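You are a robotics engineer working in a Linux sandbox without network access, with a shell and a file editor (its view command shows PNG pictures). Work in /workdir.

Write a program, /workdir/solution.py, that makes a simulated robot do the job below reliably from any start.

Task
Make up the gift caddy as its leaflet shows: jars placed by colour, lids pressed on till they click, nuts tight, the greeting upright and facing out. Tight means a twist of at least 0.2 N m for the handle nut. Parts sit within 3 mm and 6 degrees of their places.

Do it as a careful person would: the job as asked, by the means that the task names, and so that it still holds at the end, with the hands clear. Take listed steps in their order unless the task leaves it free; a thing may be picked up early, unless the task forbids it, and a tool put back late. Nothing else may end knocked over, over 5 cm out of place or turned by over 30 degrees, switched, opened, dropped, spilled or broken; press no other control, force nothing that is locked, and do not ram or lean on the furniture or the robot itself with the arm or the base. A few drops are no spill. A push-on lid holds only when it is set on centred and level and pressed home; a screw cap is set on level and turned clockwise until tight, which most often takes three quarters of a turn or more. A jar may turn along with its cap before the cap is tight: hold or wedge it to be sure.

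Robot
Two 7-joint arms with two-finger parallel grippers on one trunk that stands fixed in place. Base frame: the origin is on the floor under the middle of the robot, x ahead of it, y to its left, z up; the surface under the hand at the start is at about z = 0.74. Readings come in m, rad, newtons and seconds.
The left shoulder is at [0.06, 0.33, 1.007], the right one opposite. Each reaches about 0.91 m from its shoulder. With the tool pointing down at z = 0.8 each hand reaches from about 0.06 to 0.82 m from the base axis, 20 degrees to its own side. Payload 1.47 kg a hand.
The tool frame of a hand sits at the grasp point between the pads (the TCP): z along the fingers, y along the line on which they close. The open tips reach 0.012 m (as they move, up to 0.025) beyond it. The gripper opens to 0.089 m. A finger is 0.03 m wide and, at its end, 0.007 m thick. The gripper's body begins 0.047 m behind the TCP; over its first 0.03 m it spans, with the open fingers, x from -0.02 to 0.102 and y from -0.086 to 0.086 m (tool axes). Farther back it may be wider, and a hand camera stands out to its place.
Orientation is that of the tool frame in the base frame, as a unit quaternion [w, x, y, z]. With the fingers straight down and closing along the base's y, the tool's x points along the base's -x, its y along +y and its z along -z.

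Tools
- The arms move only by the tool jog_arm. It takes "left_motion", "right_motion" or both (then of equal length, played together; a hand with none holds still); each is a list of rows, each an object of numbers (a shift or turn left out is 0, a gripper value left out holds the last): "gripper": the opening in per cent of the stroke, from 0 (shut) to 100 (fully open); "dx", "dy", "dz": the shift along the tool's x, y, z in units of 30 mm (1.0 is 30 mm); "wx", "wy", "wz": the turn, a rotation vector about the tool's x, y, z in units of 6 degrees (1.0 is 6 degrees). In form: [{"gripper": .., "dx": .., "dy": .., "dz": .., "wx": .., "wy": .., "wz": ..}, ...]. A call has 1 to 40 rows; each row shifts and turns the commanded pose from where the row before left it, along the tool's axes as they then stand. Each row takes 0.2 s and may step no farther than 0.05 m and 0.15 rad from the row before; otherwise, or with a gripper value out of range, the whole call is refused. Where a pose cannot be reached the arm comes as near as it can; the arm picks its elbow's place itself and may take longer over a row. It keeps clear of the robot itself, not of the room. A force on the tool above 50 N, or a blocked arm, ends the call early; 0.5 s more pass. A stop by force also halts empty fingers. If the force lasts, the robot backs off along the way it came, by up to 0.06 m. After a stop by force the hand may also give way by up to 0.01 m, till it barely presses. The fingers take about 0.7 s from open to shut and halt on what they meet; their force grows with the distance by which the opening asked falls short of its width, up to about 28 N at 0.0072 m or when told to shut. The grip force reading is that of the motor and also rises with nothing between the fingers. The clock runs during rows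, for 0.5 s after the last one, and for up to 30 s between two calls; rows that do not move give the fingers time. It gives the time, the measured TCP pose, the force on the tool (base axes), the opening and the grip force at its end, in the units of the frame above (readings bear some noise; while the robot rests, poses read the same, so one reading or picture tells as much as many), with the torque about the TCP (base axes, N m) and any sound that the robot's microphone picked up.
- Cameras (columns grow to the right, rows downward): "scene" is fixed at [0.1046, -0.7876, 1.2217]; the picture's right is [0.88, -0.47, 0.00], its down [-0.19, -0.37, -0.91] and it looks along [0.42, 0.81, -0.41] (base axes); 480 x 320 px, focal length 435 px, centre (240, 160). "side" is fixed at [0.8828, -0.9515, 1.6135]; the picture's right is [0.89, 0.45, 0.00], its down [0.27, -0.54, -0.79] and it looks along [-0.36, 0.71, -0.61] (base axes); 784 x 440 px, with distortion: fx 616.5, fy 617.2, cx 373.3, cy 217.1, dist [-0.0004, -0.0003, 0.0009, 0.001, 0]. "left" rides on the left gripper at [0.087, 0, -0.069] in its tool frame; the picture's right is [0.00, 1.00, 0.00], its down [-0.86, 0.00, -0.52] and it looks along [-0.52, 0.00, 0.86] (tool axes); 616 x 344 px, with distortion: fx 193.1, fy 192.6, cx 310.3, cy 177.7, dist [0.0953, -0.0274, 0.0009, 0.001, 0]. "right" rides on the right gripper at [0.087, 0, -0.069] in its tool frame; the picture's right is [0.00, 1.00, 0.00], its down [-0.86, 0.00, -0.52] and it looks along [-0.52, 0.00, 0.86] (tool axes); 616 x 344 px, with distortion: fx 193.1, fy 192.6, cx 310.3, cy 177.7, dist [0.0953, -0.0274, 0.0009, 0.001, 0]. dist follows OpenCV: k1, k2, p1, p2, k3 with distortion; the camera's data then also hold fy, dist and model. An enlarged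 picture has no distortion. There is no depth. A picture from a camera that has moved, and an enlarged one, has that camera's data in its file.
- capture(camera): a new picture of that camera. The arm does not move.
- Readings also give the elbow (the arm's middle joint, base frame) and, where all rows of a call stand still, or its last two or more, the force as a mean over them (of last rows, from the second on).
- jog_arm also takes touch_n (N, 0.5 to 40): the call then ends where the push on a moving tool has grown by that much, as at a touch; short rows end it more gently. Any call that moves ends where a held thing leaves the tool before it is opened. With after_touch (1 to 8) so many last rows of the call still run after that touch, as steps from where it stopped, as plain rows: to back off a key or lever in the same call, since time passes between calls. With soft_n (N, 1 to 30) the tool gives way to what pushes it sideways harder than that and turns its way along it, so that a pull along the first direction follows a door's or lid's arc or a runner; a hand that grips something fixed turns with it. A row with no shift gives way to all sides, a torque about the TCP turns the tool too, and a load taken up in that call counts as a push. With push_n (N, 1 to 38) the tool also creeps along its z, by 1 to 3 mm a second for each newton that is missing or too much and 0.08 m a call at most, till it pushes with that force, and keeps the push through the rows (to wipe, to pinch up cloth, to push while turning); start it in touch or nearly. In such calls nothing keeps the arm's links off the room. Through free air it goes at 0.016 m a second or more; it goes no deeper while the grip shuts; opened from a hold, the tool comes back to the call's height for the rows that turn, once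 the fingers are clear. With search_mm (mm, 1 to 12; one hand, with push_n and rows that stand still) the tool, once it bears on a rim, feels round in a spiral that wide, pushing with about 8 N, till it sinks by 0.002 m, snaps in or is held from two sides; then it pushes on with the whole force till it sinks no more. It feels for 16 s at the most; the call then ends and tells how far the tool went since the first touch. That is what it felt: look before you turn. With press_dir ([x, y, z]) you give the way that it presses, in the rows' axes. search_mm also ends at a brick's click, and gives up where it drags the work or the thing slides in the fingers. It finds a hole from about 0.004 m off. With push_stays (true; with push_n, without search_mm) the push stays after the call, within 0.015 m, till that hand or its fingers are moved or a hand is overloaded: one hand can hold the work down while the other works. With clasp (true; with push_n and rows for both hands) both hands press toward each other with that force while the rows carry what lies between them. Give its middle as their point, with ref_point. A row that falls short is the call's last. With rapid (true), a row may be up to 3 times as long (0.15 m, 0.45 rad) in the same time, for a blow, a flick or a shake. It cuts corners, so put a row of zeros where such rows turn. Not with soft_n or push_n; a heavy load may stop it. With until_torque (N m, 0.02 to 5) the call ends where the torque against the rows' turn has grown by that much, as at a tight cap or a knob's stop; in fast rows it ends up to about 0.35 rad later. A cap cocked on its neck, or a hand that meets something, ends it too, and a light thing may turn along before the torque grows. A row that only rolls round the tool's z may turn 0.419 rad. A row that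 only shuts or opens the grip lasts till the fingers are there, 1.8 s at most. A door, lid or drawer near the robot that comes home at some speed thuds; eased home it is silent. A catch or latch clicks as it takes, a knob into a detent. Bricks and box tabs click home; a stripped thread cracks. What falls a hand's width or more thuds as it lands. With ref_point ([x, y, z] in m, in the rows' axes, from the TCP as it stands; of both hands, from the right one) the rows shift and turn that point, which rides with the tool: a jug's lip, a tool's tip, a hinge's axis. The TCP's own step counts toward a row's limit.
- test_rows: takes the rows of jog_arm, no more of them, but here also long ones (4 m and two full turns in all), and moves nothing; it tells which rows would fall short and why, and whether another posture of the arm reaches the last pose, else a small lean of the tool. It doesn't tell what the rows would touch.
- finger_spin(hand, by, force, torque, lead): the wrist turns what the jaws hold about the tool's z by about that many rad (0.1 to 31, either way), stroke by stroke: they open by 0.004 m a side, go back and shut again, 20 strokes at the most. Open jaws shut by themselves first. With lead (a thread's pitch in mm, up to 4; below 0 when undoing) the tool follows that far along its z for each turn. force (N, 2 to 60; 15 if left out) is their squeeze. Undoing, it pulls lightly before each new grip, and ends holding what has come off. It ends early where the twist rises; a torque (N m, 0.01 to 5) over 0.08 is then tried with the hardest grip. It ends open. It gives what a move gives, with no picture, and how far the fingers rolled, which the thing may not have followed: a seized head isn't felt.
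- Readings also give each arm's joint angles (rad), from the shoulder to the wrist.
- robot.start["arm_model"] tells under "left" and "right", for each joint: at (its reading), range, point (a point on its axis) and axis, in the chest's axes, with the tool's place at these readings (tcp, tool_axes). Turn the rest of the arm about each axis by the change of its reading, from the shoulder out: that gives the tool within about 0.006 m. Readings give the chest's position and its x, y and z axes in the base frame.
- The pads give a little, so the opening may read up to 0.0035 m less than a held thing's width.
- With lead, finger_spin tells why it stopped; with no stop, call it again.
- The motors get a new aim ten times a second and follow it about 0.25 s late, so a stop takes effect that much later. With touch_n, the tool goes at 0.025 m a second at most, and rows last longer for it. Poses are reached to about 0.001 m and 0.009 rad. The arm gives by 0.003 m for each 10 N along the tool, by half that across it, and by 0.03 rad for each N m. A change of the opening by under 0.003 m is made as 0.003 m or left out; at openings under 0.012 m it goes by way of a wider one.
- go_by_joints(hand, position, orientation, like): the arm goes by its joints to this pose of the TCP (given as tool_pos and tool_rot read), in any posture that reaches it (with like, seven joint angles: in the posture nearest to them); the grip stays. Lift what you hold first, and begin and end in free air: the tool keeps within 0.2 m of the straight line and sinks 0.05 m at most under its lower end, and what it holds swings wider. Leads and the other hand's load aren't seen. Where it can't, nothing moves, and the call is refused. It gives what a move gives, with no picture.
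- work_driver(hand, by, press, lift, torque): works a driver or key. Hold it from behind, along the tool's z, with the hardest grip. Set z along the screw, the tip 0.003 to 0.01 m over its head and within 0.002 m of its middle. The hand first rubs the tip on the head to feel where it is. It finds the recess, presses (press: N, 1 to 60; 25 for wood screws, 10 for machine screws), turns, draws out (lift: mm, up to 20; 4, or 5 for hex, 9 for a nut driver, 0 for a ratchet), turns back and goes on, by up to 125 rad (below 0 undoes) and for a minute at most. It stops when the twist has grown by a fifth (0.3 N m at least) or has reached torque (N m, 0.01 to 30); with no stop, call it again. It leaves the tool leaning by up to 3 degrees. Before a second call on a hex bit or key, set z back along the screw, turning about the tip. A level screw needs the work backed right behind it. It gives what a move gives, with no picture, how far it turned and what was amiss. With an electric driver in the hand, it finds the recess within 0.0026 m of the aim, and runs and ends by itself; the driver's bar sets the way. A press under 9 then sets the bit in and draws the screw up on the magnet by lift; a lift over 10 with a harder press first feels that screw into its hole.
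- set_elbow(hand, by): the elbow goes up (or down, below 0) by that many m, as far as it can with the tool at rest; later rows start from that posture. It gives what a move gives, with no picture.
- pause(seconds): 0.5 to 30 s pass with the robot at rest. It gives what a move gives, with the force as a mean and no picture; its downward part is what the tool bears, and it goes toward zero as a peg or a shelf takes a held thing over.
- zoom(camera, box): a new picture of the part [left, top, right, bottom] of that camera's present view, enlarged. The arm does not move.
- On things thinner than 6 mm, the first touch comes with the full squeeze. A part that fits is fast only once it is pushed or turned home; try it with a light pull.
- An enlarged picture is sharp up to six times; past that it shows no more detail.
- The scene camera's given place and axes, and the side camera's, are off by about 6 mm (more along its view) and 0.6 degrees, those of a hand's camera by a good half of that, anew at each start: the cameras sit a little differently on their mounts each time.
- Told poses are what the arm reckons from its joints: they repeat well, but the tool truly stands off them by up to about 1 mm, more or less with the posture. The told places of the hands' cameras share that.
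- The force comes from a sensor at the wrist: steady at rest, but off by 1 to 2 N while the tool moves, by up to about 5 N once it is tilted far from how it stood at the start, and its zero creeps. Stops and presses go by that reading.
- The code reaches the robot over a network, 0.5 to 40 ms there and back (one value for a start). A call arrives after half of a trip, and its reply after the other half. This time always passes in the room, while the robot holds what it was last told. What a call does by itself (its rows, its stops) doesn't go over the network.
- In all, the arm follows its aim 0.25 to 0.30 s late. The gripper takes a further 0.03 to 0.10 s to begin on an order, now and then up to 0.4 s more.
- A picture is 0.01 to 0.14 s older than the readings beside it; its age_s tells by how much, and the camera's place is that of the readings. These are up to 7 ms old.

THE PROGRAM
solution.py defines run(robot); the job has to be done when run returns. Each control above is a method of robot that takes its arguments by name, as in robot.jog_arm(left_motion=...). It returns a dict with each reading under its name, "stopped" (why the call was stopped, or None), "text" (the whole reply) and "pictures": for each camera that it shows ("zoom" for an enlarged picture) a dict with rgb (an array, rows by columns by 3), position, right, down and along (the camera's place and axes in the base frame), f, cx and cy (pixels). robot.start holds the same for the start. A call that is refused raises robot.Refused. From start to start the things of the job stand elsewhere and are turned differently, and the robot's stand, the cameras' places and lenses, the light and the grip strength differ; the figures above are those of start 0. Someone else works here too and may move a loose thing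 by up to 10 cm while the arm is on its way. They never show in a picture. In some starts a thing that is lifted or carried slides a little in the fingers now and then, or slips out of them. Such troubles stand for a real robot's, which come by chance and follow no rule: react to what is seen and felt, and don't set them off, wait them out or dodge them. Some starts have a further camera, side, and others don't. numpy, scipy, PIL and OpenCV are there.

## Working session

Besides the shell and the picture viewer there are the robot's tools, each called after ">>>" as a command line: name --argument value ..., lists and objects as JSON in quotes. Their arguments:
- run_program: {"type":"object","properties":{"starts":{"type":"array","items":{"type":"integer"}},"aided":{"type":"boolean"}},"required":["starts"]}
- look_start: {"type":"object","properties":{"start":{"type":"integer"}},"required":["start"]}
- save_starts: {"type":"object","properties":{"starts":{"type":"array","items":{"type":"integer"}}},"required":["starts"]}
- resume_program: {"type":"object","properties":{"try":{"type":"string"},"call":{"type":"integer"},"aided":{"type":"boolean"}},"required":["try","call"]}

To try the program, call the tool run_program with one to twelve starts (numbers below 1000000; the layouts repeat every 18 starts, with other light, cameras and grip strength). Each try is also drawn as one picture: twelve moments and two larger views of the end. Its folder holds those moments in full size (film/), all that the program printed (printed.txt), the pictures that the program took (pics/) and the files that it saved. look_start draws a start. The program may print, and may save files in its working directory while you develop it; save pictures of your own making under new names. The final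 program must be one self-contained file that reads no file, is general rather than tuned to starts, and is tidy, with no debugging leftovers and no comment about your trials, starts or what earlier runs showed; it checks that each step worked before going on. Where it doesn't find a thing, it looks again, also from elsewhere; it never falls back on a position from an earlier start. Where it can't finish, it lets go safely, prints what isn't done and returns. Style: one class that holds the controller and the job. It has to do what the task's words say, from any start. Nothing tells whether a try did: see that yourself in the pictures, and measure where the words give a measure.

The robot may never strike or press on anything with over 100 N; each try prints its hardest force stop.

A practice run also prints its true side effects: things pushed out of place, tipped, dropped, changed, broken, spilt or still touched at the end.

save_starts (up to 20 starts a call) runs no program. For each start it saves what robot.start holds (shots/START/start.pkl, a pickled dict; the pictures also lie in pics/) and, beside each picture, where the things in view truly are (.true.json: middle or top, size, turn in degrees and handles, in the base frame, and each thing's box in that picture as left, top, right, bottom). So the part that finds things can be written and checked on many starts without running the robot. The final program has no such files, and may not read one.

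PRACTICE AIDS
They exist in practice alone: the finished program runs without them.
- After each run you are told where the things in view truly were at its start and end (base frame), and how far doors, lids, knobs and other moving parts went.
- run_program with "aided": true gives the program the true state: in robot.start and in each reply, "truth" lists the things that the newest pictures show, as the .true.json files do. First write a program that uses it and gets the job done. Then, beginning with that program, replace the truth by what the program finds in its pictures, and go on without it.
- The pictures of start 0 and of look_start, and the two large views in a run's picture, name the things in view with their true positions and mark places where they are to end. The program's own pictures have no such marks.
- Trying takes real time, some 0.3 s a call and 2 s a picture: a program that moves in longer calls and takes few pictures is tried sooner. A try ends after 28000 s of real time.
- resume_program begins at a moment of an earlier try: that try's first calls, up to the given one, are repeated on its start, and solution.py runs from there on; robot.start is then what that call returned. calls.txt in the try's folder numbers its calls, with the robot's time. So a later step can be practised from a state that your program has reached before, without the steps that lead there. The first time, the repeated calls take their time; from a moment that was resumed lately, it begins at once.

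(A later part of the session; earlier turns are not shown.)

```bash
cd /workdir; ls; ls dev src; cat dev/build.sh; cat dev/tumble.py; cat dev/t.py
```

```text
dev
old
pics
runs
shots
solution.py
src
start0
dev:
a.png
b.png
base.py
brief.sh
build.sh
bumps.py
c.png
cad.py
cad2.py
calib.py
cams006.pkl
ck.pkl
ck.py
colours.py
dims.py
drop.py
exp.py
fake.py
jar.py
kin.py
leaf.pkl
legs.txt
lidfit.py
lids.py
loc.py
log.sh
m_left.png
m_scene.png
m_side.png
mkw.py
mont.py
mounts.pkl
off.py
parts.py
pic.py
plan.py
see.py
sets.py
stats.py
stop.py
t.py
t2.py
t_meet.py
t_survey.py
tail.py
truth.py
tumble.py
v.py
wire.py
wire2.py
world.pkl

src:
p1_geom.py
p2_parts.py
p3_fit.py
p4_find.py
p5_control.py
p6_look.py
p7_plan.py
p8_steps.py
p9_run.py
#!/bin/bash
# build.sh [devfile...] : solution.py = src/p*.py (+ dev tails); without tails the "# DEV" lines are stripped
cd /workdir
if [ $# = 0 ]; then cat src/p*.py | grep -v '# DEV' > solution.py; else cat src/p*.py > solution.py; fi
for f in "$@"; do cat dev/$f >> solution.py; done; python3 -m py_compile solution.py && rm -rf __pycache__


# ---- dev: a short job in which lids, nuts, bar and plaque are upended or dropped on purpose
_init, _deliver = CaddyJob.__init__, CaddyJob.deliver
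def init(j, robot):
    _init(j, robot)
    j.steps = [step[:n] for step, n in zip(j.steps, (0, 0, 2, 2, 1, 2, 1))]
    j.tricks = {'lid': [None, 'drop'], 'bar': ['drop'], 'nut': [None, 'drop'], 'plaque': ['drop']}; j.flips = None; j.chosen = {}
    j.rng = np.random.default_rng(int(abs(robot.start['pictures']['left']['f']) * 1000))
def drop(j, hand, thing, put):
    rng = j.rng; j.make_way(hand); mid = carry(j.tool(hand) @ thing.in_hand, thing.model.middle)
    share = rng.choice([rng.uniform(0.15, 0.6), rng.uniform(0.7, 1.0)], p=[.65, .35])
    xy = mid + share * (j.goal(put.place)[:3, 3] - mid) + np.r_[rng.uniform(.0, .03), rng.uniform(-.02, .02), 0]
    tool = pose((xy - mid) * (1, 1, 0) + mid) @ spin(2, rng.uniform(-30, 30)) @ spin(0, rng.uniform(-12, 12)) @ spin(1, rng.uniform(-12, 12)) @ pose(-mid) @ j.aim[hand]
    points = np.vstack([carry(f, b.hull) for b, f in j.bodies(hand, tool)])
    j.travel(hand, lifted(tool, skyline(j.obstacles())(points) + rng.uniform(0.0, 0.02)))
    j.set_grip(hand, thing.grasp.width + 0.02)
    j.set_grip(hand, 0)
def deliver(j, hand, thing, put):
    if put.place in j.flips:
        j.open_places = lambda: []
        try: _deliver(j, hand, thing, put)
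        finally: del j.open_places
        if not j.held[hand]: j.steps[j.flips.index(put.place)] = []; j.chosen[thing.kind] = thing; print('UPENDED', thing.name)
        return
    trick = j.tricks.get(thing.kind) and put.place in j.open_places() and j.tricks[thing.kind].pop(0)
    if trick:
        print('TRICK', trick, thing.name); j.chosen[thing.kind] = thing
        return drop(j, hand, thing, put)
    return _deliver(j, hand, thing, put)
_choose, _advance = CaddyJob.choose, CaddyJob.advance
def choose(j, places):
    loose = j.loose; mine = j.chosen.get(places[0].kind)
    if mine in loose(): j.loose = lambda: [mine]
    try: return _choose(j, places)
    finally: vars(j).pop('loose', None)
def advance(j, places):
    if j.flips is None:
        j.flips = []
        for i, kind in enumerate(('lid', 'nut')):
            thing = [t for t in j.things if t.kind == kind][0]
            rests = j.open_rests(thing, [(spin(1, 180),) * 2])
            rest = [r for r in rests if all(np.linalg.norm((r.home - f.home)[:2, 3]) > 0.08 for f in j.flips)][0]
            j.flips.append(Record(**vars(rest), kind=kind, thing=None, name='flip')); j.steps[i] = j.flips[-1:]
        return
    if places[0] in j.flips and places[0].kind == 'lid':
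        cells = j.steps[2]; j.steps[2] = []
        try: return _advance(j, places)
        finally: j.steps[2] = cells
    return _advance(j, places)
CaddyJob.__init__, CaddyJob.deliver, CaddyJob.choose, CaddyJob.advance = init, deliver, choose, advance
from fake import *
import builtins, off
src=open('/workdir/dev/tumble.py').read(); exec(src,vars(off))
for s in map(int,sys.argv[1:]):
    j=fakejob(s); j.tricks={}
    for h in HANDS: j.park(h)
    builtins.print(s,go(j),flush=True)
```

```bash
cd /workdir; wc -l src/*; cat src/p1_geom.py src/p2_parts.py
```

```text
   203 src/p1_geom.py
   388 src/p2_parts.py
   209 src/p3_fit.py
   457 src/p4_find.py
   333 src/p5_control.py
   287 src/p6_look.py
   244 src/p7_plan.py
   384 src/p8_steps.py
     4 src/p9_run.py
  2509 total
"""Make up the gift caddy as its leaflet shows: dividers, jars, lids, bar, nuts and plaque.

Lengths are in metres, except in the tables of shapes, which are in millimetres.
A pose is a 4 x 4 matrix; a shape is a list of boxes and cylinders in the frame of its part.
"""
from collections import Counter
from contextlib import suppress
from functools import lru_cache, wraps
from itertools import islice, product
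from types import SimpleNamespace as Record

import cv2
import numpy as np
from scipy.linalg import block_diag
from scipy.spatial import KDTree
from scipy.spatial.transform import Rotation

MM = 0.001
UP = np.array([0.0, 0.0, 1.0])


# ---------------------------------------------------------------- poses

def turn(vector):
    return cv2.Rodrigues(np.asarray(vector, float))[0]


def turns_of(vectors):
    return np.array([turn(vector) for vector in vectors]).reshape(-1, 3, 3)


def turn_vector(matrix):
    return Rotation.from_matrix(matrix[:3, :3]).as_rotvec()


def pose(position=(0, 0, 0), rotation=None):
    result = np.eye(4)
    result[:3, 3] = position
    if rotation is not None:
        result[:3, :3] = rotation[:3, :3]
    return result


def spin(axis, degrees):
    """The pose that only turns about the x (0), y (1) or z (2) axis."""
    return pose(rotation=turn(np.eye(3)[axis] * np.radians(degrees)))


def inverse(frame):
    return pose(-frame[:3, :3].T @ frame[:3, 3], frame[:3, :3].T)


def carry(frame, points):
    return np.asarray(points) @ frame[:3, :3].T + frame[:3, 3]


def poses(positions, rotations):
    result = np.tile(np.eye(4), (len(positions), 1, 1))
    result[:, :3, 3], result[:, :3, :3] = positions, rotations
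    return result


def nudge(six):
    return pose(six[:3], turn(six[3:]))


def lifted(frame, height):
    return pose(UP * height) @ frame


def unit(vector):
    return vector / np.maximum(np.linalg.norm(vector, axis=-1, keepdims=True), 1e-12)


def heading(frame):
    return np.degrees(np.arctan2(frame[1, 0], frame[0, 0]))


def lean(frame):
    return np.degrees(np.arccos(np.clip(frame[2, 2], -1, 1)))


def aimed(axis):
    """A pose at the origin whose z points along the axis."""
    return pose(rotation=Rotation.align_vectors(axis, UP)[0].as_matrix())


def blend(a, b, share):
    return pose(a[:3, 3] + share * (b[:3, 3] - a[:3, 3]),
                a[:3, :3] @ turn(share * turn_vector(inverse(a) @ b)))


def angle_between(a, b):
    return np.arccos(np.clip(((a[:3, :3] * b[:3, :3]).sum() - 1) / 2, -1, 1))


def stride(a, b, step):
    """How many rows it takes from one pose to the other, at `step` metres or 0.12 rad a row."""
    return max(np.linalg.norm((a - b)[:3, 3]) / step, angle_between(a, b) / 0.12)


def straight(a, b, step):
    count = max(1, int(np.ceil(stride(a, b, step))))
    return [blend(a, b, (i + 1) / count) for i in range(count)]


# ---------------------------------------------------------------- shapes

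def box(x, y, z):
    """A box between the given limits (mm) along each axis."""
    limits = np.array([x, y, z], float) * MM
    return Record(round=False, centre=limits.mean(1), half=np.abs(limits[:, 1] - limits[:, 0]) / 2)


def cylinder(radius, z, x=0.0, y=0.0):
    """An upright cylinder (mm)."""
    solid = box((x - radius, x + radius), (y - radius, y + radius), z)
    solid.round = True
    return solid


def rim(solid, margin):
    """Points whose convex hull is the solid with a margin round it."""
    signs = np.array(list(product((-1, 1), repeat=3)), float)
    if solid.round:
        signs = np.array([(np.cos(a), np.sin(a), z) for a in np.radians(range(0, 360, 20)) for z in (-1, 1)])
    return solid.centre + signs * (solid.half + margin)


def distance_to(shape, points):
    """Signed distance from each point to the shape."""
    result = np.full(points.shape[:-1], np.inf)
    for solid in shape:
        off = points - solid.centre
        out = np.abs(off) - solid.half
        if solid.round:
            out = np.stack([np.hypot(off[..., 0], off[..., 1]) - solid.half[0], out[..., 2]], -1)
        result = np.minimum(result, np.linalg.norm(np.maximum(out, 0), axis=-1) + np.minimum(out.max(-1), 0))
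    return result


def hides(shape, points, eye):
    """Which points the shape hides from the eye (both in the shape's frame). A solid that holds the eye hides nothing."""
    ray = eye - points
    ray[np.abs(ray) < 1e-9] = 1e-9
    hidden = np.zeros(len(points), bool)
    for solid in shape:
        off, half = points - solid.centre, solid.half - 0.1 * MM
        a, b = (-half - off) / ray, (half - off) / ray
        near, far = np.minimum(a, b).max(1), np.maximum(a, b).min(1)
        if solid.round:
            square = (ray[:, :2] ** 2).sum(1)
            middle = -(off[:, :2] * ray[:, :2]).sum(1) / square
            spread = middle ** 2 - ((off[:, :2] ** 2).sum(1) - half[0] ** 2) / square
            root = np.sqrt(np.maximum(spread, 0))
            near, far = np.maximum(near, middle - root), np.minimum(far, middle + root)
        hidden |= (near < far) & (far > 0) & (far < 1)
    return hidden


def sharp_edges(shape, step):
    """Points along the shape's outer edges, and the edges' directions."""
    points, tangents, first, second = [], [], [], []
    for solid in shape:
        if solid.round:
            angle = np.linspace(0, 2 * np.pi, max(16, int(2 * np.pi * solid.half[0] / step)), endpoint=False)
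            outward = np.stack([np.cos(angle), np.sin(angle), 0 * angle], 1)
            for side in (-1, 1):
                points.append(solid.centre + outward * solid.half[0] + side * solid.half[2] * UP)
                tangents.append(np.cross(UP, outward))
                first.append(outward)
                second.append(np.tile(side * UP, (len(angle), 1)))
            continue
        for axis, s, t in product(range(3), (-1, 1), (-1, 1)):
            along, a, b = np.roll(np.eye(3), -axis, 0)
            count = max(3 if step < 2 * MM else 1, int(2 * solid.half[axis] / step))
            share = (np.arange(count)[:, None] + 0.5) / count * 2 - 1
            points.append(solid.centre + (share * along + s * a + t * b) * solid.half)
            for table, row in ((tangents, along), (first, s * a), (second, t * b)):
                table.append(np.tile(row, (count, 1)))
    points, tangents, first, second = map(np.vstack, (points, tangents, first, second))
    free = np.ones(len(points), bool)
    for s, t in ((1, 1), (1, -1), (-1, 1)):
        free &= distance_to(shape, points + 0.2 * MM * (s * first + t * second)) > 0
    return points[free], tangents[free]


def outline(shape, eye, step):
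    """Points along the sides of the shape's cylinders as the eye sees them."""
    points = [np.zeros((0, 3))]
    for solid in shape:
        off = eye - solid.centre
        reach = np.hypot(off[0], off[1])
        if solid.round and reach > 1.2 * solid.half[0]:
            count = max(1, int(2 * solid.half[2] / step))
            heights = ((np.arange(count)[:, None] + 0.5) / count * 2 - 1) * solid.half[2]
            for side in (-1, 1):
                angle = np.arctan2(off[1], off[0]) + side * np.arccos(solid.half[0] / reach)
                points.append(solid.centre + solid.half[0] * np.array([np.cos(angle), np.sin(angle), 0]) + heights * UP)
    points = np.vstack(points)
    return points, np.tile(UP, (len(points), 1))


def faces(solid, counts, top=True):
    """Points spread over a solid's sides and top, each in a row with the face's normal there."""
    rows = [(np.arange(count) + 0.5) / count * 2 - 1 for count in counts]
    if solid.round:
        ring = [np.array([np.cos(a), np.sin(a), 0]) for a in np.pi * rows[0]]
        found = [(out + z * UP, out) for out in ring for z in rows[2]]
        found += [(r * out + UP, UP) for out in ring for r in (0.45, 0.8) if top]
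    else:
        found = [(np.insert(place, axis, side), side * np.eye(3)[axis]) for axis in range(3) for side in (-1, 1)
                 for place in product(*(row for i, row in enumerate(rows) if i != axis))]
    return np.array([(*(solid.centre + place * solid.half), *normal) for place, normal in found], np.float32)


def fringe(solid, counts, margin):
    """Points that show beside a solid, `margin` mm off its sides, each with the way from which it is seen so."""
    sides = [row for row in faces(solid, (*counts[:2], 1)) if not row[5]]
    return np.array([(*(row[:3] + row[3:] * margin * MM + side * solid.half[2] * UP), *unit(0.4 * UP - side * row[3:]))
                     for row in sides for side in (-1, 1)], np.float32)


def model(shape, drawn=None, step=3.0, painted=(), beside=()):
    """What is known of a kind of thing: its bulk, the shape whose edges show in pictures, and where its colours do and don't."""
    drawn = shape if drawn is None else drawn
    low = np.min([solid.centre - solid.half for solid in shape], 0)
    high = np.max([solid.centre + solid.half for solid in shape], 0)
    return Record(shape=shape, drawn=drawn, step=step * MM, edges=sharp_edges(drawn, step * MM),
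                  hull=sharp_edges(shape, max(step, 5.0) * MM)[0], middle=(low + high) / 2, half=(high - low) / 2,
                  corners=np.array(list(product(*zip(low, high)))), painted=painted, beside=beside)


def gap(mover, frame, obstacles, enough=0.03):
    """The least distance from a model at this pose to the obstacles (model, pose), up to `enough`."""
    least = enough
    for other, place in obstacles:
        there = inverse(place) @ frame
        if (np.abs(carry(there, mover.middle) - other.middle) - other.half - np.abs(there[:3, :3]) @ mover.half).max() > least:
            continue
        for points, solid, change in ((mover.hull, other, there), (other.hull, mover, inverse(there))):
            points = carry(change, points)
            points = points[(np.abs(points - solid.middle) < solid.half + max(least, 0)).all(1)]
            if len(points):
                least = min(least, distance_to(solid.shape, points).min())
    return least


# The caddy's frame: origin under the middle of the tray, x from the plaque's side to the back, z up.
FLOOR, POST_TOP, STUD_TOP, STUD_Y, RIB_Y = 8.0, 124.5, 146.0, 108.0, 34.0


def caddy_shape():
    shape = [box((-73, 73), (-112, 112), (0, FLOOR)), box((-81, -73), (-40, 40), (6.7, 9.7))]
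    for s in (-1, 1):
        shape += [box((s * 67.1, s * 72.9), (-112, 112), (0, 36)), box((-67.1, 67.1), (s * 100.1, s * 112), (0, 36)),
                  box((-15.8, 15.8), (s * 103.8, s * 111.9), (36, POST_TOP)),
                  cylinder(2.7, (POST_TOP, STUD_TOP), y=s * STUD_Y),
                  box((-81, -78.1), (s * 30.3, s * 40), (9.7, 36.4)), box((-78.1, -72.9), (s * 35.6, s * 40), (9.7, 36.4))]
        for t in (-1, 1):
            shape.append(box((t * 2.75, t * 6.15), (s * 95.3, s * 100.1), (FLOOR, 32.4)))
            shape += [box((s * 62.3, s * 67.1), (y + t * 2.75, y + t * 6.15), (FLOOR, 32.4)) for y in (-RIB_Y, RIB_Y)]
    return shape


def plate_shape(length, height, notches=(), notch_z=(0, 0)):
    """An upright plate, 4 mm thick along x."""
    rest = (0, notch_z[0]) if notch_z[0] else (notch_z[1], height)
    limits = [-length / 2, *(y + side for y in notches for side in (-2.5, 2.5)), length / 2]
    return [box((-2, 2), limits[i:i + 2], rest if i % 2 else (0, height)) for i in range(len(limits) - 1)]


def rack_shape(spacing, x=0, y=0):
    return [box((x + s * 2.6, x + s * 10.6), (y + t * spacing - 6, y + t * spacing + 6), (0, 8)) for s in (-1, 1) for t in (-1, 1)]


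def tip_reach(width):
    """How far the finger tips reach beyond the TCP at this opening; they swing on links of 55 mm."""
    return np.sqrt(0.055 ** 2 - (width / 2 - 0.0089) ** 2) - 0.030


@lru_cache(maxsize=None)
def hand_model(width_mm):
    tip, pad = tip_reach(width_mm * MM) / MM, width_mm / 2
    shape = [box((-24, 32), (-53, 53), (-80, -46)), box((-38, 38), (-53, 53), (-150, -80)),
             cylinder(48, (-200, -150)), cylinder(80, (-300, -200)), box((-59, -30), (-17, 17), (-121, -77)),
             box((74, 109), (-13, 13), (-100, -66)), box((37, 85), (-7, 7), (-126, -86))]
    for s in (-1, 1):
        shape += [box((-16, 16), (s * pad, s * (pad + 6.5)), (tip - 42, tip)),
                  box((-10, 10), (s * (pad + 6.5), s * (pad + 12.5)), (tip - 42, tip - 7)),
                  box((-16, 16), (s * pad, s * (pad + 17)), (-60, tip - 39)),
                  box((-9, 9), (s * (pad + 17), s * (pad + 32)), (-85, tip - 45)),
                  box((-9, 9), (s * (pad + 32), s * (54 + 0.38 * width_mm)), (-90, tip - 53))]
    hand = model(shape, step=6)
    skin = [faces(solid, np.ceil(solid.half * (np.pi if solid.round else 1, 1, 1) / 0.01).astype(int)) for solid in shape[:4]]
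    hand.hull = np.vstack([hand.hull, *(rows[:, :3] for rows in skin)])
    return hand


def hand_at(width):
    return hand_model(round(width / MM))


BOARD_TOP, TABLE_TOP = 0.752, 0.740
LABEL_Z = (17.2, 43.3)

# The racks on the board that hold the dividers and, the last, the plaque: half the spacing of their blocks, x and y (mm).
RACKS = ((46.5, -4.5, -240), (46.5, 60.5, -240), (70, 125.5, -260), (21.5, -79.5, -200))


def plain(solid, counts, margin, step, colour, around=None, shape=None, details=()):
    """The model of a thing that has one colour all over. Its details are only drawn; a hole as a flat disc."""
    shape = shape or [solid]
    return model(shape, shape + list(details), step, painted=[(colour, faces(solid, counts))],
                 beside=[(around or colour, fringe(solid, counts, margin))])


def front(ys, zs, x=0):
    """Points (mm) on a face that looks along -x, each in a row with that normal."""
    return np.array([(x * MM, y * MM, z * MM, -1, 0, 0) for y in ys for z in zs], np.float32)


def leaflet_model():
    """The leaflet's sheet, known by the two dark pictures in its lowest row."""
    return model([box((0, 4), (-210, 210), (z, z + 30)) for z in range(0, 330, 30)], step=10,
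                 painted=[("warm", front((-140, -120, -100, -80, -60, 75, 95, 115), (30, 45, 60, 72)))],
                 beside=[("warm", np.vstack([front((-190, -170, -30, 0, 30, 165, 190), (20, 45, 70)),
                                             front(range(-180, 181, 40), (3, 96))]))])


def jar_model(colour):
    """A jar's glass hardly shows, so it is known by its label and its rolls."""
    label = cylinder(26.1, LABEL_Z)
    rolls = faces(cylinder(21, (0, 57)), (9, 1, 0))
    return model([cylinder(26, (0, 49.5)), cylinder(23.5, (49.5, 59.5))], [label], 1.5,
                 painted=[(colour, faces(label, (18, 1, 4), top=False)), (colour + " rolls", rolls)])


JARS = ("yellow jar", "green jar", "orange jar")
PLATES = ("short divider", "long divider", "plaque")
MODELS = {
    "board": plain(box((-170, 170), (-378, 378), (-12, 0)), (9, 20, 1), 10, 5, "warm", "tan",
                   details=[block for rack in RACKS for block in rack_shape(*rack)]),
    "caddy": plain(box((-73, 73), (-112, 112), (0, 36)), (7, 10, 1), 9, 2.5, "brown", shape=caddy_shape()),
    "leaflet": leaflet_model(),
    "holder": plain(box((-81, -73), (-40, 40), (7, 10)), (2, 12, 1), 10, 3, "brass"),
    "short divider": model(plate_shape(132.6, 36, [0], (18, 36)), step=1.5),
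    "long divider": model(plate_shape(198, 36, [-RIB_Y, RIB_Y], (0, 18.5)), step=1.5),
    "plaque": plain(plate_shape(70, 44)[0], (1, 6, 4), 5, 1.5, "red"),
    **{kind: jar_model(kind.split()[0]) for kind in JARS},
    "lid": plain(cylinder(27, (0, 14)), (12, 1, 1), 5, 1.5, "red", shape=[cylinder(27, (0, 13)), cylinder(26, (13, 14))],
                 details=[cylinder(24.7, (-0.25, 1))]),
    "bar": plain(box((-12, 12), (-121, 121), (0, 12)), (2, 14, 1), 6, 1.5, "brown",
                 details=[cylinder(3.5, (-0.25, 12.25), y=y) for y in (-STUD_Y, STUD_Y)]),
    "nut": plain(cylinder(13.8, (4, 14)), (10, 1, 2), 4, 1.0, "brass", shape=[cylinder(13.8, (4, 14)), cylinder(8.8, (0, 4))],
                 details=[cylinder(3.4, (-0.25, 14.25))]),
}

# Where a thing bears print, and where it bears less or none: a label's large letters stand toward the jar's mouth,
# and the greeting has a short line over a long one.
PRINT = {
    **dict.fromkeys(JARS, [faces(cylinder(26.1, z), (72, 1, 6), top=False) for z in ((31, 39), (21, 29))]),
    "plaque": [np.vstack([front(range(-21, 22), range(16, 20), -2), front(range(-12, 13), range(26, 30), -2)]),
               np.vstack([front([*range(-22, -16), *range(17, 23)], range(25, 30), -2),
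                          -front(range(-21, 22, 2), range(-29, -15, 2), -2)])],
}

# In the board's frame as it first lies: the table, and the partition, shelf, cabinet and walls round it.
TABLE = model([box((-198, 600), (-412, 870), (-40, -12))], step=40)
ROOM = [box((-1500, -337), (464, 515), (-752, 350)), box((-238, 700), (678, 900), (545, 900)),
        box((240, 700), (-420, 900), (586, 1200)), box((-2000, 700), (870, 1000), (-752, 2000)),
        box((600, 700), (-2000, 1000), (-752, 2000))]

# The ranges of hue (degrees) and saturation that make up each colour, after the white balance.
COLOURS = {
    "warm": [(-30, 65, 0.2, 1)],
    "tan": [(25, 42, 0.22, 0.6)],
    "brown": [(-20, 23, 0.12, 0.62), (8, 25, 0.62, 1)],
    "red": [(-30, 7, 0.3, 1), (-45, -2, 0.08, 0.3)],
    "brass": [(35, 64, 0.55, 1)],
    "yellow": [(36, 50, 0.68, 1)],
    "orange": [(14, 27, 0.76, 1)],
    "green": [(75, 150, 0.28, 1)],
    "yellow rolls": [(24, 35, 0.55, 1)],
    "orange rolls": [(10, 23, 0.55, 1)],
    "green rolls": [(41, 66, 0.36, 0.75)],
}

# The hand camera as it is told to sit in the tool's frame, and a tool that points straight down.
MOUNT = pose((0.087, 0, -0.069), np.array([[0, 1, 0], [-0.8558, 0, -0.5173], [-0.5173, 0, 0.8558]]).T)
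MOUNT[:3, :3] = Rotation.from_matrix(MOUNT[:3, :3]).as_matrix()
DOWN = spin(1, 180)
STROKE = 0.0888
FULL_STRETCH = 0.645
HANDS = ("left", "right")
OTHER = {"left": "right", "right": "left"}
SIDE = {"left": 1, "right": -1}
SWINGS = (0.0, -0.4, 0.4, -0.8, 0.8)
SAFE_Z = BOARD_TOP + 0.165
NARROW, WIDE = 0.007, 0.012  # The fingers' slack in and outside the caddy.
APPROACH = 0.06  # How far from a held thing the other hand lines up with it.
SEARCH = ((0, 0), (0, 0), (0, 1), (0, -1), (1, 0), (-1, 0), (0, 2), (0, -2))  # The shifts (mm) to try if it won't go in.
ROUND = (*JARS, "lid", "nut")
FASTENED = ("lid", "nut")
LEAD = 1.0 * MM  # The pitch of the studs' thread.
POST_WIDTH = 31.6 * MM


def at(x, y, z, yaw=0):
    return pose(np.array([x, y, z]) * MM) @ spin(2, yaw)


# The leaflet's steps: each part's kind, its place in the caddy's frame, and how far (mm) it slides down into it.
CELLS = [(kind, x, y) for kind, y in zip(JARS, (68, 0, -68)) for x in (-34.3, 34.3)]
STEPS = [
    [("short divider", at(0, y, FLOOR, 90), 28) for y in (RIB_Y, -RIB_Y)],
    [("long divider", at(0, 0, FLOOR), 36)],
    [(kind, at(x, y, FLOOR), 36) for kind, x, y in CELLS],
    [("lid", at(0, 0, 50), 10) for _ in CELLS],
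    [("bar", at(0, 0, POST_TOP), STUD_TOP - POST_TOP)],
    [("nut", at(0, y, POST_TOP + 12), STUD_TOP - POST_TOP - 12) for y in (STUD_Y, -STUD_Y)],
    [("plaque", at(-75.55, 0, FLOOR), 28.5)],
]


# ---------------------------------------------------------------- grasps

def flip(kind, axis):
    """The half turn about an axis through the thing's middle."""
    return pose(MODELS[kind].middle) @ spin(axis, 180) @ pose(-MODELS[kind].middle)


@lru_cache(maxsize=None)
def symmetries(kind):
    """The turns that leave a thing as it was."""
    turns = [spin(2, yaw) for yaw in range(0, 360, 10 if kind in ROUND else 360 if kind in ("plaque", "caddy") else 180)]
    return turns + [turned @ flip(kind, 1) for turned in turns if kind == "bar"]


def likenesses(kind):
    """The turns that leave a thing's bulk as it was, but not the thing: where its notch, mouth or greeting lies."""
    return [pose()] + [flip(kind, axis) for axis in {"plaque": (0, 1, 2), "bar": ()}.get(kind, (1,))]


def misplacement(kind, frame, goal):
    """How far, sideways and in height, the thing's farthest corner is from where it belongs."""
    points = MODELS[kind].corners * ((0, 0, 1) if kind in ROUND else 1)
    offs = [carry(frame @ turned, points) - carry(goal, points) for turned in symmetries(kind)]
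    off = min(offs, key=np.linalg.norm)
    return np.linalg.norm(off[:, :2], axis=1).max(), np.abs(off[:, 2]).max()


def pinches(kind):
    """The ways to pinch a thing across its x, and across its z with its x turned up.

    Each is (offset along its y, height of the finger tips, tilt about the line on which they close,
    further depth, cost), in mm and degrees. In the second list the heights count from the thing's middle.
    """
    def both(values):
        return sorted({side * value for value in values for side in (-1, 1)})

    def corner(tilt):
        return 16 * abs(np.sin(np.radians(tilt)))

    if kind in JARS:
        ways = ((39, 0, 0, 0), (42, 10, 0, 1), (33, 20, 0, 2), (29, 32, 3, 3), (29, 45, 7, 3.5), (28, 56, 9, 4),
                (28, 75, 12, 3.5), (28, 90, 14, 3), (28, 90, 8, 5), (17, 90, 14, 4))
        return [(0, height, tilt, depth, cost) for height, size, depth, cost in ways for tilt in both([size])], \
            [(0, 0, 0, 0, 5), (0, 13, 0, 0, 7)]
    if kind in ("lid", "nut"):
        ways = [(0, 3, 0, 0, 0), (0, 5, 0, 0, 0.3), (0, 8 if kind == "lid" else 6, 0, 0, 2)]
        ways += [(0, 2 + corner(tilt), tilt, 0, abs(tilt) / 12) for tilt in both((10, 20))]
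        ways += [(-0.8 * corner(90 - tilt) * np.sign(tilt), 2 + corner(tilt), tilt, 0, 4) for tilt in both((35, 50))]
        return ways + [(0, 7, tilt, 9, 3 + (90 - abs(tilt)) / 30) for tilt in both((65, 90))], []
    if kind == "bar":
        return [(offset, height + corner(tilt), tilt, 0, abs(tilt) / 15 + abs(abs(offset) - 40) / 30 + height / 8)
                for offset in both((0, 40, 70, 95)) for height, tilts in ((2.5, (0, 10, 20)), (6, (0,))) for tilt in both(tilts)], \
            [(offset, -8 + corner(tilt), tilt, 0, 1 + abs(tilt) / 15 + abs(offset) / 60)
             for offset in both((0, 40, 80)) for tilt in both((0, 20))]
    offsets = both({"short divider": (0, 20, 38, 56), "long divider": (0, 10, 50, 66, 88), "plaque": (0, 15, 31)}[kind])
    if kind == "plaque":
        ways = [(offset, 36.5 + abs(tilt) / 6, tilt, 0, abs(tilt) / 15) for offset in (-31, 31) for tilt in both((0, 12))]
        ways += [(offset, 28, tilt, 0, 2 + abs(tilt) / 15) for offset in offsets for tilt in both((0, 25))]
    else:
        ways = [(offset, 19, tilt, 0, abs(tilt) / 15 + abs(offset) / 30) for offset in offsets for tilt in both((0, 13, 25, 36))]
        ways += [(offset, 27, 0, 0, 2 + abs(offset) / 30) for offset in offsets]
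    return ways, [(offset, height + corner(tilt), tilt, 0, 1.5 + height / 6 + abs(tilt) / 15 + abs(offset) / 60)
                  for offset in offsets for height, tilt in ((-7, 0), (-1, 0), (-7, -20), (-7, 20))]


@lru_cache(maxsize=None)
def grasps(kind):
    """The ways to hold a thing, best first: the tool's pose in the thing's frame, and the width between the pads."""
    model, found = MODELS[kind], []
    if kind == "caddy":
        return [Record(frame=at(0, y, POST_TOP - 14, yaw) @ DOWN @ pose((0, 0, -tip_reach(POST_WIDTH))), width=POST_WIDTH, cost=0)
                for y in (-STUD_Y, STUD_Y) for yaw in (90, 270)]
    for axis, origin, ways in zip((0, 2), (pose(), pose(model.middle) @ spin(1, 90)), pinches(kind)):
        width = 2 * model.half[axis]
        for offset, height, tilt, depth, cost in ways:
            frame = origin @ at(0, offset, height, 90) @ spin(1, tilt) @ DOWN @ pose((0, 0, depth * MM - tip_reach(width)))
            if gap(hand_at(width + WIDE), frame, [(model, pose())]) > 0.004:
                found += [Record(frame=turned @ frame, width=width, cost=cost) for turned in likenesses(kind)]
    return sorted(found, key=lambda grasp: grasp.cost)


# ---------------------------------------------------------------- room to move

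def lowest(bodies, frame):
    """The height of the lowest point of the bodies (model, pose in the tool's frame) with the tool at this pose."""
    return min(carry(frame @ place, body.hull)[:, 2].min() for body, place in bodies)


def skyline(obstacles):
    """A function that tells how far some points must rise to pass over the obstacles and the board with room to spare."""
    corner, cell = np.array([-0.3, -1.0]), 0.004
    heights = np.full((550, 450), BOARD_TOP, np.float32)
    solids = [carry(frame, rim(solid, 0)) for other, frame in obstacles for solid in other.shape]
    for points in sorted(solids, key=lambda points: points[:, 2].max()):
        cells = np.round((points[:, :2] - corner) / cell).astype(np.int32)
        cv2.fillConvexPoly(heights, cv2.convexHull(cells), max(float(points[:, 2].max()), BOARD_TOP))
    heights = cv2.dilate(heights, cv2.getStructuringElement(cv2.MORPH_ELLIPSE, (7, 7))) + 0.018

    def wanting(points):
        cells = np.clip(np.round((points[..., :2] - corner) / cell).astype(int), 0, (449, 549))
        return (heights[cells[..., 1], cells[..., 0]] - points[..., 2]).max(-1)

    return wanting


# ---------------------------------------------------------------- the arms' joints

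def arm_chain(told, chest):
    """The arm's joint axes and tool pose with all joints at zero, in the base frame."""
    points, axes = carry(chest, told["point"]), unit(np.array(told["axis"]) @ chest[:3, :3].T)
    tool = chest @ pose(told["tcp"], Rotation.from_matrix(np.array(told["tool_axes"]).T).as_matrix())
    for i, angle in enumerate(told["at"]):
        back = pose(points[i]) @ pose(rotation=turn(-angle * axes[i])) @ pose(-points[i])
        points[i + 1:], axes[i + 1:], tool = carry(back, points[i + 1:]), axes[i + 1:] @ back[:3, :3].T, back @ tool
    return Record(points=points, axes=axes, tool=tool, limits=np.array(told["range"]))


def forward(chain, angles):
    """The tool's pose, and each joint's point and axis, at these joint angles."""
    rotation, shift, points, axes = np.eye(3), np.zeros(3), [], []
    for point, axis, angle in zip(chain.points, chain.axes, angles):
        points.append(rotation @ point + shift)
        axes.append(rotation @ axis)
        rotation = rotation @ turn(axis * angle)
        shift = points[-1] - rotation @ point
    return pose(shift, rotation) @ chain.tool, np.array(points), np.array(axes)


def stretch(chain, goal):
    """How far the wrist's last bend lies from the shoulder with the tool at this pose."""
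    wrist = carry(goal, (0, 0, -0.247)) - chain.points[0]
    return np.linalg.norm(wrist - 0.076 * unit(wrist - (wrist @ goal[:3, 2]) * goal[:3, 2]))


def arm_clear(chain, angles, room):
    """Whether the arm keeps well off the room at these joint angles."""
    tool, points, _ = forward(chain, angles)
    shoulder, elbow, wrist, flange = points[[1, 3, 5, 6]]
    spots = [(shoulder + elbow) / 2, elbow, (elbow + wrist) / 2, wrist, flange, tool[:3, 3], (tool @ MOUNT)[:3, 3]]
    return room is None or (distance_to(ROOM, carry(inverse(room), spots)) > (0.08, 0.135, 0.11, 0.1, 0.08, 0.08, 0.05)).all()


def joints_for(chain, goal, swing=0.0):
    """Joint angles that reach the pose with some travel to spare, or None. The elbow is up, and aside by the swing."""
    if not 0.15 < stretch(chain, goal) < FULL_STRETCH:
        return None
    wrist = carry(goal, (0, 0, -0.247)) - chain.points[0]
    sense = chain.axes[0][2]
    angles = np.array([sense * np.arctan2(wrist[1], wrist[0]), 0.2, swing, 1.6, 0, 1.3, 0])
    left_over = inverse(forward(chain, angles)[0]) @ goal
    angles[6] = sense * np.radians(heading(left_over))
    for _ in range(25):
        tool, points, axes = forward(chain, angles)
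        miss = np.r_[goal[:3, 3] - tool[:3, 3], 0.3 * cv2.Rodrigues(goal[:3, :3] @ tool[:3, :3].T)[0].ravel()]
        if np.linalg.norm(miss) < 2e-4:
            angles[6] = (angles[6] + np.pi) % (2 * np.pi) - np.pi
            spare = np.minimum(angles - chain.limits[:, 0], chain.limits[:, 1] - angles)
            sound = spare.min() > 0.25 and angles[3] > 0.68 and angles[5] > 0.25 and abs(angles[0]) < 1.5
            return angles if sound else None
        slopes = np.vstack([np.cross(axes, tool[:3, 3] - points).T, 0.3 * axes.T])
        slopes[:, 2] = 0
        change = slopes.T @ np.linalg.solve(slopes @ slopes.T + 1e-4 * np.eye(6), miss)
        angles = angles + change * min(1, 0.5 / np.abs(change).max())
    return None
```

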